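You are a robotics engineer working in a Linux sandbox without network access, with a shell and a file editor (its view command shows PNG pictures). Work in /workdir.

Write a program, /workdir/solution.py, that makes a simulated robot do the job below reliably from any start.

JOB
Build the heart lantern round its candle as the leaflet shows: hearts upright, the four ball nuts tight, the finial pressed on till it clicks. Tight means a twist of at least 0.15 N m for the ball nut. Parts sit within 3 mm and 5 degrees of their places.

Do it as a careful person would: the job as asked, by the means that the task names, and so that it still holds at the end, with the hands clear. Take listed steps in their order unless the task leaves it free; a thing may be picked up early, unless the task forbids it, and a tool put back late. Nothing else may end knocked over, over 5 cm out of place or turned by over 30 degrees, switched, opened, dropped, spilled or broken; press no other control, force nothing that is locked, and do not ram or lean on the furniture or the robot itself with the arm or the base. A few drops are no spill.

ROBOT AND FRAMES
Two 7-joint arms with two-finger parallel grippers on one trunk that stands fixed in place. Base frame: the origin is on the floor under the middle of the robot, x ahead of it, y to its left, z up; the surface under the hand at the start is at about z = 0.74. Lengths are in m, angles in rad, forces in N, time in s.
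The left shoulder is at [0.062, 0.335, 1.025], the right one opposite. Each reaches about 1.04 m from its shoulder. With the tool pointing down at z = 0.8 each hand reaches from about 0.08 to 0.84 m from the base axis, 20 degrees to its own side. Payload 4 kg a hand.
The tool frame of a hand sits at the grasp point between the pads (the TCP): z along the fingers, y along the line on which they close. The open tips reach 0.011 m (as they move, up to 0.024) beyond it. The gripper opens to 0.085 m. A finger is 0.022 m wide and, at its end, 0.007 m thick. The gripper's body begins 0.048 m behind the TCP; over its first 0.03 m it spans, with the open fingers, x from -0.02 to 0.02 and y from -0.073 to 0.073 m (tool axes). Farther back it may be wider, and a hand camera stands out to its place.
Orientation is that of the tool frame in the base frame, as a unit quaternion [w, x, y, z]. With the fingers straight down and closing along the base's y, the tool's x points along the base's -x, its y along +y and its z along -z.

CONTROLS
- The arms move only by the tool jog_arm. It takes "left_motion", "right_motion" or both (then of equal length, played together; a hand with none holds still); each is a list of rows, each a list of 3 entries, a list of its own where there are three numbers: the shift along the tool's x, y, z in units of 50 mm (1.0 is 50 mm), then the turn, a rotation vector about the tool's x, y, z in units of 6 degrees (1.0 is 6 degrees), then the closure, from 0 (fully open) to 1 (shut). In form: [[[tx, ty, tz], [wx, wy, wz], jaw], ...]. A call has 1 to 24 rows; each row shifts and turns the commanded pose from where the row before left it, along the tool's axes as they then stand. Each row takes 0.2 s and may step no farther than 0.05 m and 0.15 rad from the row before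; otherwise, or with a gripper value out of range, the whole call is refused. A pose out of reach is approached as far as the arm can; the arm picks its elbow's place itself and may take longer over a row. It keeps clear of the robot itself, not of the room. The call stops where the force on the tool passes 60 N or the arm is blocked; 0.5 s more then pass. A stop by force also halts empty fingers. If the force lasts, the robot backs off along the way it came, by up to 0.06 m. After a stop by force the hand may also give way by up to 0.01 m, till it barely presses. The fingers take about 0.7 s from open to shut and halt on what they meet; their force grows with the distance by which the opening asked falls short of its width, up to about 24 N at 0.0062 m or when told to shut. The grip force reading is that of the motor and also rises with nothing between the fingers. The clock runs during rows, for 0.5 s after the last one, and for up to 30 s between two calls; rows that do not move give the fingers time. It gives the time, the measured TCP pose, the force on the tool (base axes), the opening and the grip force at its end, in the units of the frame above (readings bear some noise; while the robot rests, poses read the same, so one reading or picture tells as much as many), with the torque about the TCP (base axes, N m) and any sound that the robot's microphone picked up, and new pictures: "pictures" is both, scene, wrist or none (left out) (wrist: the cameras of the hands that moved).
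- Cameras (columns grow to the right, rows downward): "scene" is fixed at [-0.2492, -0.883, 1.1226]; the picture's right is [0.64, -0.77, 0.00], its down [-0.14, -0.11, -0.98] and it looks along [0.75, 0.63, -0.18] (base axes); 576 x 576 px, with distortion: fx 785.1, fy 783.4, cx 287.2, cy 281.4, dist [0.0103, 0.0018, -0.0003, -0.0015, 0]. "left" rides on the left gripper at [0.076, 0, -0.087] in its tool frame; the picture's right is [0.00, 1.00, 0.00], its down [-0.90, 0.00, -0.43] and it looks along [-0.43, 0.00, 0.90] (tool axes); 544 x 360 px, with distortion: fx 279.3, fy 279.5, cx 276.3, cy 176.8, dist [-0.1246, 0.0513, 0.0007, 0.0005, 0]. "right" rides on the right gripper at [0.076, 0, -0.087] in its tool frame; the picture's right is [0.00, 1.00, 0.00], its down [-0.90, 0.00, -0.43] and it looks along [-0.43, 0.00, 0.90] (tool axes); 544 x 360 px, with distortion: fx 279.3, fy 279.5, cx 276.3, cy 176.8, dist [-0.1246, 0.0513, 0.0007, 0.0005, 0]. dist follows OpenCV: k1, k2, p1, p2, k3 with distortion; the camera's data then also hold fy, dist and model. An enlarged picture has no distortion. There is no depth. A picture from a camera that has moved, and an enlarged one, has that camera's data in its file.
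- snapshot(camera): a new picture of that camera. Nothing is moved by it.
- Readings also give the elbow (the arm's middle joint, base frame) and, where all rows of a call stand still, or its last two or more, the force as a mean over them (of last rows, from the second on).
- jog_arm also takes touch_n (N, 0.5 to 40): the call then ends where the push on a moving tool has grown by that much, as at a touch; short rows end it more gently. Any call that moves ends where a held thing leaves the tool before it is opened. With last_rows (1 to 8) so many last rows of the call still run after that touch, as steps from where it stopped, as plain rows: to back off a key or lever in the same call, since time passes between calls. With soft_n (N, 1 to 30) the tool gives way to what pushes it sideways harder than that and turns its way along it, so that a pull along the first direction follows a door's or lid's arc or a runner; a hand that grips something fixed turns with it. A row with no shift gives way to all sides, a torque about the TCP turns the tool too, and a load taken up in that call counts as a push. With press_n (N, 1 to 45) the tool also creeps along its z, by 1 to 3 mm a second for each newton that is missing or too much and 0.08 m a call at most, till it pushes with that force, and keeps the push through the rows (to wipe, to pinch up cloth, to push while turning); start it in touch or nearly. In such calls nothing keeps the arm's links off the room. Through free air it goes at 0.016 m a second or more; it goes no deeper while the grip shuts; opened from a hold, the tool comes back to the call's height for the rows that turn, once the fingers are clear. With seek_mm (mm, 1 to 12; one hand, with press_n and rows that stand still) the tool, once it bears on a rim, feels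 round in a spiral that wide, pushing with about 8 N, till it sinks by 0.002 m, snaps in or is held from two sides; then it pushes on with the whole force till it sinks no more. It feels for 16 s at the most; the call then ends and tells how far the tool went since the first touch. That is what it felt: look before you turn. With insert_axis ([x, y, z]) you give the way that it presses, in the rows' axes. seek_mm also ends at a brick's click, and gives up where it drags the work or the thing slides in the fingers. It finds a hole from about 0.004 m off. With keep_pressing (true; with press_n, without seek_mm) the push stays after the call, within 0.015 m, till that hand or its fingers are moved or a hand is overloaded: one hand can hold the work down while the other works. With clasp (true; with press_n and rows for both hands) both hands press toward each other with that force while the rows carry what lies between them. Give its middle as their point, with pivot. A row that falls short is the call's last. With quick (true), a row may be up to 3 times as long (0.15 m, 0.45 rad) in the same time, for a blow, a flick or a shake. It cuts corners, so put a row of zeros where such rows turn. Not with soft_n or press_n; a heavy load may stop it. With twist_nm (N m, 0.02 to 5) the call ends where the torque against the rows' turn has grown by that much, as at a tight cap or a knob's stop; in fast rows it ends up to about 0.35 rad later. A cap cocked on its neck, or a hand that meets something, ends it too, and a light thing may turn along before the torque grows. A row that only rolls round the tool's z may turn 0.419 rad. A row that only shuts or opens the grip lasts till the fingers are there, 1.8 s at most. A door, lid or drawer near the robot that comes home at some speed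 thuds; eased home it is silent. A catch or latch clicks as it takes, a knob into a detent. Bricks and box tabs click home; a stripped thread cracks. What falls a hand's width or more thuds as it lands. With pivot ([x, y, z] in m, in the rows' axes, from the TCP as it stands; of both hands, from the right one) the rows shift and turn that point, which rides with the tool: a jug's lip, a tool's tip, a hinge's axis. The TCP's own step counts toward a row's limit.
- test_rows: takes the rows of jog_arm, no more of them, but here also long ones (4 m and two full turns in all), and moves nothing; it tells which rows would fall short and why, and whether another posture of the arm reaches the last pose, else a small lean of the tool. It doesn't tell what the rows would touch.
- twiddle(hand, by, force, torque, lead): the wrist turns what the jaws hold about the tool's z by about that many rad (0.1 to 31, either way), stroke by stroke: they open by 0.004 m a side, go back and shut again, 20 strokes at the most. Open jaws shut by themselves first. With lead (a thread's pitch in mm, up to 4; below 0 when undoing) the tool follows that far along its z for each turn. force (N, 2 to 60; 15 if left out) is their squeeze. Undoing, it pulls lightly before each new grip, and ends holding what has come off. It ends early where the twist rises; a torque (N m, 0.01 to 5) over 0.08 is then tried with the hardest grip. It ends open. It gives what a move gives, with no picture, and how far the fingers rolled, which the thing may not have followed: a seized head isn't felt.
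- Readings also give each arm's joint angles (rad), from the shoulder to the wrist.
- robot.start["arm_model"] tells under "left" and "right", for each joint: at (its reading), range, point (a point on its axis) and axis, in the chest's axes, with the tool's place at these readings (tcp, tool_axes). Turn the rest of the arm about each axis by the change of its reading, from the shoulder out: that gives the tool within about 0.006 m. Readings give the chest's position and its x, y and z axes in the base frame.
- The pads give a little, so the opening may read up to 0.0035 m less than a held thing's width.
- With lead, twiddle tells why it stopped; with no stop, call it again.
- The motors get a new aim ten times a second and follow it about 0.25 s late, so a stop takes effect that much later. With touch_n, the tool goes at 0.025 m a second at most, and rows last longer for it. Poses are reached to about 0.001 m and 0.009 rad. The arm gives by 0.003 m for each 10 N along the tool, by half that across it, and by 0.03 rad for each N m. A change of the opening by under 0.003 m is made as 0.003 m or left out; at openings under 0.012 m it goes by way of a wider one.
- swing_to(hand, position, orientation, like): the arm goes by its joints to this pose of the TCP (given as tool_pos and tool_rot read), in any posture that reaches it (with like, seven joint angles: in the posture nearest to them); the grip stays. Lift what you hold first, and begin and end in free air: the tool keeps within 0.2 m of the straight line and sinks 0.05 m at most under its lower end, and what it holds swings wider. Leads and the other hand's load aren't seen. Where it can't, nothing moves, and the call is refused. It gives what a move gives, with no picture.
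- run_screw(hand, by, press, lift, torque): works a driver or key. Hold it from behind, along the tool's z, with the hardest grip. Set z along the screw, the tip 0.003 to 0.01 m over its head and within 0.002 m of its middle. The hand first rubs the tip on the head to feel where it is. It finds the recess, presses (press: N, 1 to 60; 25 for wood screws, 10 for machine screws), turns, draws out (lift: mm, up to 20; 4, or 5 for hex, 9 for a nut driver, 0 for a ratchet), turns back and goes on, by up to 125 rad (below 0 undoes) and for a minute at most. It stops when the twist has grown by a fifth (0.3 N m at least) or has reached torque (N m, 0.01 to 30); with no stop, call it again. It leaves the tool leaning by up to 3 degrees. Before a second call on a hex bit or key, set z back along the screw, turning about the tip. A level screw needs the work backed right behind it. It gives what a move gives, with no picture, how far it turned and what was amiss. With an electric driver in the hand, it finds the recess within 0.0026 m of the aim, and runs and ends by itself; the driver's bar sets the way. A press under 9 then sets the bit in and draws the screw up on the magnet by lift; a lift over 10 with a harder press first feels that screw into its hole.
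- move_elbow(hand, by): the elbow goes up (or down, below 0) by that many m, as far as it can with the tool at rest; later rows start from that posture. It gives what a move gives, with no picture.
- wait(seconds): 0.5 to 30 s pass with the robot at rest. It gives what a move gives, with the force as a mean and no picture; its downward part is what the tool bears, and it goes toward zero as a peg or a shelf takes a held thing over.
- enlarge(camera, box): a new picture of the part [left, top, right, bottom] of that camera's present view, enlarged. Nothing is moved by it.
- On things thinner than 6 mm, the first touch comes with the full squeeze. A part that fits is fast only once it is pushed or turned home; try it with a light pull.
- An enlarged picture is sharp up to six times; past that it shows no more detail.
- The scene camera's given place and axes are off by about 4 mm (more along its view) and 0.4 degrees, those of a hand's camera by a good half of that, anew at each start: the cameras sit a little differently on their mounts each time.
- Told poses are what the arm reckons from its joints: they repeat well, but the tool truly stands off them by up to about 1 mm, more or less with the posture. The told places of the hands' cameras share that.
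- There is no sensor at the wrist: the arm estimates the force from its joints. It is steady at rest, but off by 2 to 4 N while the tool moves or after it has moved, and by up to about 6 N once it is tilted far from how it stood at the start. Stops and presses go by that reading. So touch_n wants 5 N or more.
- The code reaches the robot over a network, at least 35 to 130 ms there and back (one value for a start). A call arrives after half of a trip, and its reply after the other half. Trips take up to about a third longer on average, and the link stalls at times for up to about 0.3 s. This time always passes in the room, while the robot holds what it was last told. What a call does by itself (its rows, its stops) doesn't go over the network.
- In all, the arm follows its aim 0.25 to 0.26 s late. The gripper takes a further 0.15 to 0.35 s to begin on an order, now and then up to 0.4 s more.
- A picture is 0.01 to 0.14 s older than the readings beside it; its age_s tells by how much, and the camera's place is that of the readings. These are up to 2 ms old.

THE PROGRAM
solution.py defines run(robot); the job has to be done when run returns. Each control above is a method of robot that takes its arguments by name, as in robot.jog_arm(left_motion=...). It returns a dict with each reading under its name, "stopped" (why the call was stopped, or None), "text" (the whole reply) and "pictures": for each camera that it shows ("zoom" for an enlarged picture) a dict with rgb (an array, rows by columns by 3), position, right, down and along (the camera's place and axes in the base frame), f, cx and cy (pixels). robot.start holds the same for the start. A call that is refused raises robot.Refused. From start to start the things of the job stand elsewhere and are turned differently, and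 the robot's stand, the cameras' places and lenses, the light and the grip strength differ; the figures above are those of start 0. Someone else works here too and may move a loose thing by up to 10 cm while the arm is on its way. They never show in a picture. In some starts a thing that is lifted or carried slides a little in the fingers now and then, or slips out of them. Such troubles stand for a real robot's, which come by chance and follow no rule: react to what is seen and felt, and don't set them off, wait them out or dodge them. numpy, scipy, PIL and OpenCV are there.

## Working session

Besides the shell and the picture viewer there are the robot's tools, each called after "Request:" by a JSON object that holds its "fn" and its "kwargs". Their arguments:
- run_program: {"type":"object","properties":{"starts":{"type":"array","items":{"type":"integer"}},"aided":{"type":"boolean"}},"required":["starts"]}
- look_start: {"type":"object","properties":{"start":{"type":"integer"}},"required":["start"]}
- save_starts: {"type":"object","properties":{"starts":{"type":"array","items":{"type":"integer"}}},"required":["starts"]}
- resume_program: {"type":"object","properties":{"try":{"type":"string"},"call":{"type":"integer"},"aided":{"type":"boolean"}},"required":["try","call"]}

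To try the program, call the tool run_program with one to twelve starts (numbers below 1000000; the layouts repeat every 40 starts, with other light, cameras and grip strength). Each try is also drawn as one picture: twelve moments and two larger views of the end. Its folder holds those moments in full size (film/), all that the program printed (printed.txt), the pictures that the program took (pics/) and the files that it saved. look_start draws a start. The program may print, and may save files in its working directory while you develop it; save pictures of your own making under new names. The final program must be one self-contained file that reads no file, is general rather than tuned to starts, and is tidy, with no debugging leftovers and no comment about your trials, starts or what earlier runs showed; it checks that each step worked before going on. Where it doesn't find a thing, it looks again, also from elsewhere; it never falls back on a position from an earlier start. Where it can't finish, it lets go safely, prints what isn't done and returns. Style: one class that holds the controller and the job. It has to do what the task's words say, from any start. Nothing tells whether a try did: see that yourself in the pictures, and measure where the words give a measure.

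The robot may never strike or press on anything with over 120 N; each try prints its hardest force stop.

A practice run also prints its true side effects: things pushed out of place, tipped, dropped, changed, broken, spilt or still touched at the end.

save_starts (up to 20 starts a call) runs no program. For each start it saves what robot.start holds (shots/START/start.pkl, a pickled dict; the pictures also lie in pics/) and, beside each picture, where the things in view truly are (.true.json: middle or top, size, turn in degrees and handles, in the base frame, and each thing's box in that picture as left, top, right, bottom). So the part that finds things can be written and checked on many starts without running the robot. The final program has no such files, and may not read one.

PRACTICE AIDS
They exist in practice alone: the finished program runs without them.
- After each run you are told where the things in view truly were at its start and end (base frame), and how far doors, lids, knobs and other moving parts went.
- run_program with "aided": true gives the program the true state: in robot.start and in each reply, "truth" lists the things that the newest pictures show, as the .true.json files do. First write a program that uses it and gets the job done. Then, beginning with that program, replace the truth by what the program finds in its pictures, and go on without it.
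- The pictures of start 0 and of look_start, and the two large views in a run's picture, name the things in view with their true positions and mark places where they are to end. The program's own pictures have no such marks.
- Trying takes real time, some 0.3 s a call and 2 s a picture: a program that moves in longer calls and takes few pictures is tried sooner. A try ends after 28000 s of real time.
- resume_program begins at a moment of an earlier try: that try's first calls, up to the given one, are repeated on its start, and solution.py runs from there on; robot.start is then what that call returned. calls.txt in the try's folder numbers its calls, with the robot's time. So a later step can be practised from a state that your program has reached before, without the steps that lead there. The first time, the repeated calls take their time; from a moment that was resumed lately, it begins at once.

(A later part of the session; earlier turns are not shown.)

View /workdir/v/a.png

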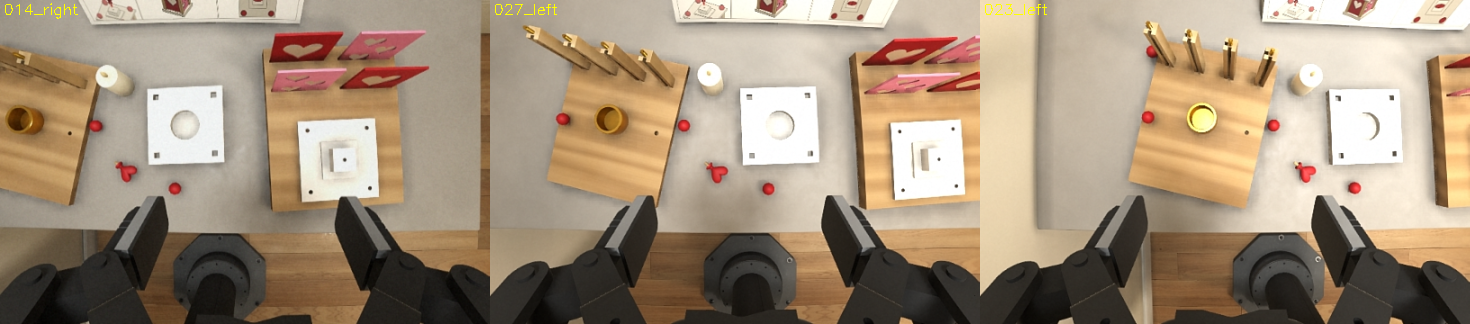

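```bash
cd /workdir && wc -l src/*.py
```

```text
  232 src/10_head.py
  136 src/20_kit.py
  215 src/30_motion.py
  240 src/40_vision.py
  227 src/50_find.py
  200 src/60_handle.py
  178 src/70_job.py
  188 src/80_top.py
   64 src/90_run.py
 1680 total
```

```bash
cd /workdir && cat src/10_head.py src/20_kit.py
```

```text
"""Builds the heart lantern round its candle, step by step as the leaflet shows."""

from itertools import product
from types import SimpleNamespace

import cv2
import numpy as np
from scipy.ndimage import map_coordinates
from scipy.optimize import differential_evolution, least_squares
from scipy.spatial.transform import Rotation

MM = 0.001
DEG = np.pi / 180
UP = np.array([0.0, 0.0, 1.0])
TABLE = 0.74
HANDS = ("left", "right")
OTHER = {"left": "right", "right": "left"}
ALL_ROUND = np.arange(24) * np.pi / 12
QUARTERS = np.arange(4) * np.pi / 2


# ---------------------------------------------------------------- geometry

def turn(vector):
    return cv2.Rodrigues(np.array(vector, float))[0]


def turn_of(matrix):
    return Rotation.from_matrix(matrix[:3, :3]).as_rotvec()


def frame(place=(0, 0, 0), rotation=None, yaw=0.0):
    pose = np.eye(4)
    pose[:3, :3] = turn(yaw * UP) if rotation is None else rotation
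    pose[:3, 3] = place
    return pose


def inverse(pose):
    return frame(-pose[:3, :3].T @ pose[:3, 3], pose[:3, :3].T)


def apply(pose, points):
    return np.asarray(points) @ pose[:3, :3].T + pose[:3, 3]


def raised(pose, height):
    return frame(height * UP) @ pose


def backed(pose, way):
    """A tool pose drawn back along the fingers."""
    return pose @ frame(-way * UP)


def yaw_of(pose):
    return np.arctan2(pose[1, 0], pose[0, 0])


def tilt_of(pose):
    return np.arccos(np.clip(pose[2, 2], -1, 1))


def wrap(angle, period=2 * np.pi):
    return (angle + period / 2) % period - period / 2


def apart(a, b):
    """Level distance between two poses."""
    return np.linalg.norm(a[:2, 3] - b[:2, 3])


def gap(a, b):
    """The distance and the angle between two poses."""
    return np.linalg.norm(a[:3, 3] - b[:3, 3]), np.linalg.norm(turn_of(inverse(a) @ b))


def blend(a, b, part):
    """The pose that lies part of the way from a to b."""
    change = inverse(a) @ b
    return a @ frame(part * change[:3, 3], turn(part * turn_of(change)))


def align(a, b):
    """The smallest rotation that turns direction a into direction b."""
    axis = np.cross(a, b)
    size = np.linalg.norm(axis)
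    return turn(axis / max(size, 1e-12) * np.arctan2(size, np.dot(a, b)))


def downward(place, yaw=0.0, pitch=0.0):
    """A tool pose with the fingers down; a positive pitch lowers the camera's side."""
    return frame(place, turn(yaw * UP) @ turn([0, np.pi - pitch, 0]))


def disc(radius, z=0.0, x=0.0, y=0.0, count=48):
    angle = np.arange(count) * 2 * np.pi / count
    return np.column_stack([x + radius * np.cos(angle), y + radius * np.sin(angle),
                            np.full(count, z)]) * MM


def drum(radius, height):
    """A cylinder with chamfered rims."""
    return np.vstack([disc(radius - 1), disc(radius, 1), disc(radius, height - 1), disc(radius - 1, height)])


def corners(xs, ys, zs):
    return lattice(xs, ys, zs) * MM


def square(half, z=0.0, x=0.0, y=0.0):
    return corners((x - half, x + half), (y - half, y + half), (z,))


def ball(radius, count=500):
    z = (2 * np.arange(count) + 1) / count - 1
    angle, ring = np.arange(count) * np.pi * (3 - 5 ** 0.5), np.sqrt(1 - z * z)
    return np.column_stack([ring * np.cos(angle), ring * np.sin(angle), z]) * radius * MM


def block(xs, ys, zs, rounding=0.0):
    """A solid between these bounds (mm), its upright edges rounded: (middle, half size, rounding)."""
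    low, high = np.sort([xs, ys, zs], axis=1).T * MM
    return (low + high) / 2, (high - low) / 2, rounding * MM


def pillar(half, zs, rounded=False):
    return block((-half, half), (-half, half), zs, half if rounded else 0.0)


def filling(solid, spacing=0.009):
    """Points all over a solid's surface."""
    middle, half, rounding = solid
    points = lattice(*[np.linspace(-h, h, int(2 * h / spacing) + 2) for h in half])
    points = points[(abs(points) > half - 1e-9).any(1)]
    if rounding:
        points[:, :2] *= rounding / np.maximum(np.hypot(*points[:, :2].T), rounding)[:, None]
    return points + middle


def distance(points, pose, solid):
    """Signed distance of points from a solid that stands at pose."""
    middle, half, rounding = solid
    out = abs(apply(inverse(pose), points) - middle) - half
    flat = out[..., :2] + rounding
    side = np.linalg.norm(np.maximum(flat, 0), axis=-1) + np.minimum(flat.max(-1), 0) - rounding
    return (np.hypot(np.maximum(side, 0), np.maximum(out[..., 2], 0))
            + np.minimum(np.maximum(side, out[..., 2]), 0))


def shadowed(eye, points, pose, solid, margin):
    """Which points a solid hides from the eye."""
    middle, half, _ = solid
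    start = apply(inverse(pose), eye) - middle
    ray = apply(inverse(pose), points) - middle - start + 1e-12
    a, b = (-half - margin - start) / ray, (half + margin - start) / ray
    enter, leave = np.minimum(a, b).max(-1), np.maximum(a, b).min(-1)
    return (enter < leave) & (leave > 0) & (enter < 1 - 3 * margin / np.linalg.norm(ray, axis=-1))


def span(reach, step):
    """Steps from -reach to reach."""
    return np.arange(-round(reach / step), round(reach / step) + 1) * step


def lattice(*axes):
    """All points with their coordinates from these ranges."""
    return np.stack(np.meshgrid(*axes, indexing="ij"), -1).reshape(-1, len(axes))


def steepest(layers):
    """The gradient, as a complex number, of whichever layer changes the most at each place."""
    slopes = np.array([np.gradient(layer, axis=0) + 1j * np.gradient(layer, axis=1) for layer in layers])
    return np.take_along_axis(slopes, abs(slopes).argmax(0)[None], 0)[0]


def trace(clouds, flats, spacing):
    """Points and short tangents along the joint outline of convex clouds; flats are their images."""
    rings = [cv2.convexHull(np.float32(flat), returnPoints=False)[:, 0] for flat in flats]
    rings = [np.r_[ring, ring[0]] for ring in rings]
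    points, tangents = [], []
    for cloud, flat, ring in zip(clouds, flats, rings):
        run = np.r_[0, np.cumsum(np.linalg.norm(np.diff(flat[ring], axis=0), axis=1))]
        count = int(np.clip(run[-1] / spacing, 12, 600))
        along = (np.arange(count) + 0.5) / count * run[-1]
        here, ahead, behind = (
            np.column_stack([np.interp((along + offset) % run[-1], run, values)
                             for values in np.hstack([cloud, flat])[ring].T]) for offset in (0, 0.3, -0.3))
        free = np.ones(count, bool)
        for other, hull in zip(flats, rings):
            if other is not flat:
                side, way = np.diff(other[hull], axis=0), here[:, None, 3:] - other[hull[:-1]]
                free &= (side[:, 0] * way[..., 1] < side[:, 1] * way[..., 0]).any(1)
        points.append(here[free, :3])
        tangents.append((ahead - behind)[free, :3])
    return np.vstack(points), np.vstack(tangents)


# ---------------------------------------------------------------- the gripper

OPENING = 0.0853
CAMERA = frame([0.0757, 0, -0.0866], turn([0, -25.5 * DEG, 0]) @ turn(90 * DEG * UP))


def tip_reach(width):
    """How far the fingertips reach beyond the TCP at this opening."""
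    return np.sqrt(0.0575 ** 2 - (width / 2 - 0.0057) ** 2) - 0.033


def hand_solids(width):
    """The fingers, palm, cameras and wrist, in the tool frame."""
    pad, tip = width / 2 / MM, tip_reach(width) / MM
    knuckle = 64 + 10 * width / OPENING
    solids = [block((-21, 21), (-43, 43), (-103, -48)), pillar(39, (-220, -103), True),
              block((-56, -32), (-18, 18), (-121, -82)), block((30, 100), (-14, 14), (-125, -86)),
              block((30, 82), (-47, 47), (-173, -148)), pillar(47, (-350, -220), True)]
    for side in (-1, 1):
        for half, inner, outer, zs in ((11, pad, pad + 7.5, (tip - 38, tip)),
                                       (11, pad + 7, pad + 14, (tip - 38, tip - 6)),
                                       (20, max(pad - 4, 1), pad + 14, (tip - 68, tip - 38)),
                                       (14, pad, min(pad + 36, knuckle), (tip - 62, tip - 38)),
                                       (14, 35, knuckle, (-98, tip - 62))):
            solids.append(block((-half, half), (side * inner, side * outer), zs))
    return solids


def pinch(height, width, yaw, pitch):
    """The tool pose, from a round thing's middle, that takes it there with the fingertips clear of the ground."""
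    room, slope = height - 1.5 * MM, abs(np.sin(pitch))
    inset = min(0.011, 0.4 * room / max(slope, 0.01))
    depth = min((room - inset * slope) / np.cos(pitch), 0.0055)
    return downward([0, 0, 0], yaw, pitch) @ frame([np.sign(pitch) * (inset - 0.011), 0, depth - tip_reach(width)])

# ---------------------------------------------------------------- the kit (mm)
# A part's origin is the middle of its foot; a nut's is the middle of its ball, and the
# finial's lies between its lobes. A post's grooves face its +x and +y, a panel's front its -y.

CORNERS = [(-55, -55), (55, -55), (55, 55), (-55, 55)]
PANELS = ("red panel", "pink panel")
PANEL = [block((-50.5, 50.5), (-2, 2), (0, 128))]
SOLIDS = {
    "leaflet": [block((-3, 40), (-215, 215), (0, 303))],
    "post rack": [block((-140, 140), (-115, 115), (0, 15))],
    "panel rack": [block((-150, 150), (-125, 125), (0, 30))],
    "base": [pillar(72, (0, 18))],
    "cup": [pillar(27, (0, 29), True)],
    "candle": [pillar(20, (0, 70), True), pillar(5, (70, 89), True)],
    "post": [pillar(5, (0, 12)), pillar(9, (12, 141)), pillar(3, (141, 156), True)],
    "red panel": PANEL,
    "pink panel": PANEL,
    "roof": [pillar(72, (0, 8)), pillar(34, (8, 14)), pillar(20, (14, 34))],
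    "nut": [pillar(12, (-9, 12), True)],
    "finial": [block((-18, 18), (-7, 7), (-20, 8)), pillar(8, (-30, -20), True),
               pillar(3, (-39, -30), True)],
}

# Outlines to be found in pictures: (clouds of points whose convex hulls make up the shape, colour,
# +1 where the inside has more of that colour, -1 where it has less, 0 where either may be).
LOBE = np.vstack([ball(1) * [8.7, 7, 11.6] @ turn([0, -25.5 * DEG, 0]) + [0.0082, 0, -0.0033], -0.0244 * UP])
LOBES = [LOBE, LOBE * [-1, 1, 1]]
LEAN = turn([0, 31 * DEG, 0])
COLLAR = np.vstack([disc(8, -30), disc(8, -27), disc(4, -24)])
POST_TOP = [corners(xs, ys, (141,)) for xs, ys in (((-9, 9), (-9, -2.6)), ((-9, -2.6), (-8.9, 9)),
                                                   ((-3, 4), (-3, 4)), ((2.6, 9), (2.6, 9)))]
PANEL_OUTLINE = ([([corners((-50.5, 50.5), (-2, 2), (6, 128))], "red", 1)]
                 + [([corners((x,), (-2, 2), (6, 128))], "red", 0) for x in (-50.5, 50.5)])
PANEL_ENDS = {side: [([corners((side * 50.5, side * 20), (-2, 2), (6, 128))], "red", 1),
                     ([corners((side * 50.5,), (-1.2, 1.2), (6,))], "red", 0),
                     ([corners((side * 50.5,), (-1.2, 1.2), (128,))], "any", 0)] for side in (-1, 1)}
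OUTLINES = {
    "table": [([corners((0, 40), (-300, 300), (0,))], "white", 1)],
    "leaflet": [([corners((0, 60), (-210, 210), (0,)) @ LEAN], "white", 1)],
    "post rack": [([corners((-140, 140), (-115, 115), (15,))], "warm", 1)],
    "panel rack": [([corners((-150, 150), (-125, 125), (30,))], "warm", 1)],
    "base": [([square(72, 18)], "white", 1), ([disc(27.6, 18)], "white", -1)]
    + [([square(5.3, 18, x, y)], "white", -1) for x, y in CORNERS],
    "roof": [([square(72, 8)], "white", 1)] + [([disc(3.6, 8, x, y)], "white", -1) for x, y in CORNERS],
    "cup": [([disc(26, 29)], "any", 0), ([disc(22, 29)], "any", 0), ([drum(27, 29)], "any", 0)],
    "candle": [([disc(19, 70)], "any", 0), ([drum(20, 70)], "any", 0)],
    "post": [(POST_TOP, "any", 0), ([corners((-9, 9), (-9, 9), (12, 141))], "any", 0)],
    "red panel": PANEL_OUTLINE,
    "pink panel": PANEL_OUTLINE,
    "stud": [([np.vstack([disc(3), disc(3, 5.5), disc(2, 7)])], "warm", 1)],
    "nut": [([ball(11.7)], "red", 1)],
    "finial": [(LOBES + [COLLAR, np.vstack([disc(4, -24), disc(4, -14)])], "red", 1)],
}

FALLEN = {
    "post": [([corners((-9, 9), (-9, 9), (12, 141)), corners((-5, 5), (-5, 5), (0, 13)),
               np.vstack([disc(3, 140), disc(3, 156)])], "any", 0)],
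    "candle": [([drum(20, 70), np.vstack([disc(2, 69), disc(4.5, 77), disc(1, 89)])], "any", 0)],
    **dict.fromkeys(PANELS, [([corners((-50.5, 50.5), (-2, 2), (0, 128))], "red", 1)]),
}

# Points inside the hearts of the panels.
HEART = np.array([(x, 0, z) for x, z in ((-11, 6), (-7, 8), (-12, 1), (-6, 3), (-6, -4), (0, 0), (0, -5), (0, -10),
                                         (6, -4), (6, 3), (12, 1), (7, 8), (11, 6))]) * MM
HEARTS = {"red panel": 2 * HEART + 0.073 * UP,
          "pink panel": np.vstack([HEART + np.array([x, 0, z]) * MM for x, z in ((-17, 99), (17, 70), (-17, 41))])}

# How things rest on a level surface, the yaws (degrees) to try, and the least match that counts.
STANCES = {"leaflet": frame(rotation=LEAN), "nut": frame([0, 0, 0.009]),
           "finial": frame([0, 0, 0.007], turn([92.3 * DEG, 0, 0]))}
YAWS = {"leaflet": range(-24, 25, 2), "post rack": range(-30, 31, 2), "panel rack": range(-30, 31, 2),
        "base": range(-45, 45, 3), "roof": range(-45, 45, 3), "finial": range(0, 360, 10)}
MATCH = {"table": 0.15, "leaflet": 0.2, "post rack": 0.45, "panel rack": 0.45, "cup": 0.4}
TALL = {"candle": (0,), "post": range(-40, 41, 10), "red panel": range(-60, 61, 3), "pink panel": range(-60, 61, 3)}
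PLAY = {"cup": (3, 3, 0, 0, 0, 0), "candle": (3, 3, 0, 0, 0, 0), "nut": (3, 3, 0, 0, 0, 0),
        "finial": (3, 3, 0, 0, 0, 6), "post": (3, 3, 0, 0, 0, 2), "red panel": (2, 2, 0, 0, 0, 1),
        "pink panel": (2, 2, 0, 0, 0, 1)}
GIRTHS = {"base": 46.7, "cup": 54, "candle": 40, "post": 18, "red panel": 4, "pink panel": 4, "roof": 39, "nut": 24,
          "finial": (35.2, 14, 46.7)}
# How far a thing may swing (degrees), shift and sink in the fingers.
SLIDES = {"nut": (0, 3, 6), "red panel": (13, 1.2, 38), "pink panel": (13, 1.2, 38)}
COLOURS = {"white": [(0, 0.3, 0.7)], "warm": [(1, 0, -1)], "red": [(1, -1.6, 0.6)], "any": np.eye(3)}


def tipped(tilt):
    """The pose of a nut that lies on its side, its hole toward +x."""
    return frame([0, 0, 0.0113], turn([0, -tilt, 0]))


def lying(kind):
    """The pose of a post, the candle or a panel that lies with its middle over the origin and its top toward -y."""
    height, middle = {"post": (9, 78), "candle": (20, 35)}.get(kind, (2, 64))
    return frame([0, middle * MM, height * MM], turn([90 * DEG, 0, 0]))


def fallen(kind, pose):
    return kind in FALLEN and tilt_of(pose) > 5 * DEG


def outlines_of(kind, pose):
    return (FALLEN if fallen(kind, pose) else OUTLINES)[kind]


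def skin(kind):
    """Points all over a thing."""
    return np.vstack([filling(solid) for solid in SOLIDS[kind]])


def girth(kind, hold):
    """How wide a thing is between the fingers; hold is the tool's pose in its frame."""
    return np.broadcast_to(GIRTHS[kind], 3)[abs(hold[:3, 1]).argmax()] * MM


def opening(kind, hold):
    """How wide the fingers have to be on their way to a hold."""
    aside = abs(hold[1, 3]) if kind.endswith("panel") else 0
    return girth(kind, hold) + max(0.017, 2 * aside + 0.007)


def settled(kind, hold):
    """The hold as it is once a thing with flat faces has come to lie between the pads."""
    if kind not in ("post", "red panel", "pink panel"):
        return hold
    grip = inverse(hold)
    normal = grip[:3, abs(grip[1, :3]).argmax()]
    grip = frame(rotation=align(normal, [0, np.sign(normal[1]), 0])) @ grip
    return inverse(frame([0, -grip[1, 3], 0]) @ grip)


class Trouble(Exception):
    """A step didn't work out."""


class Stuck(Trouble):
    """A step didn't work out, and another try wouldn't help."""
```

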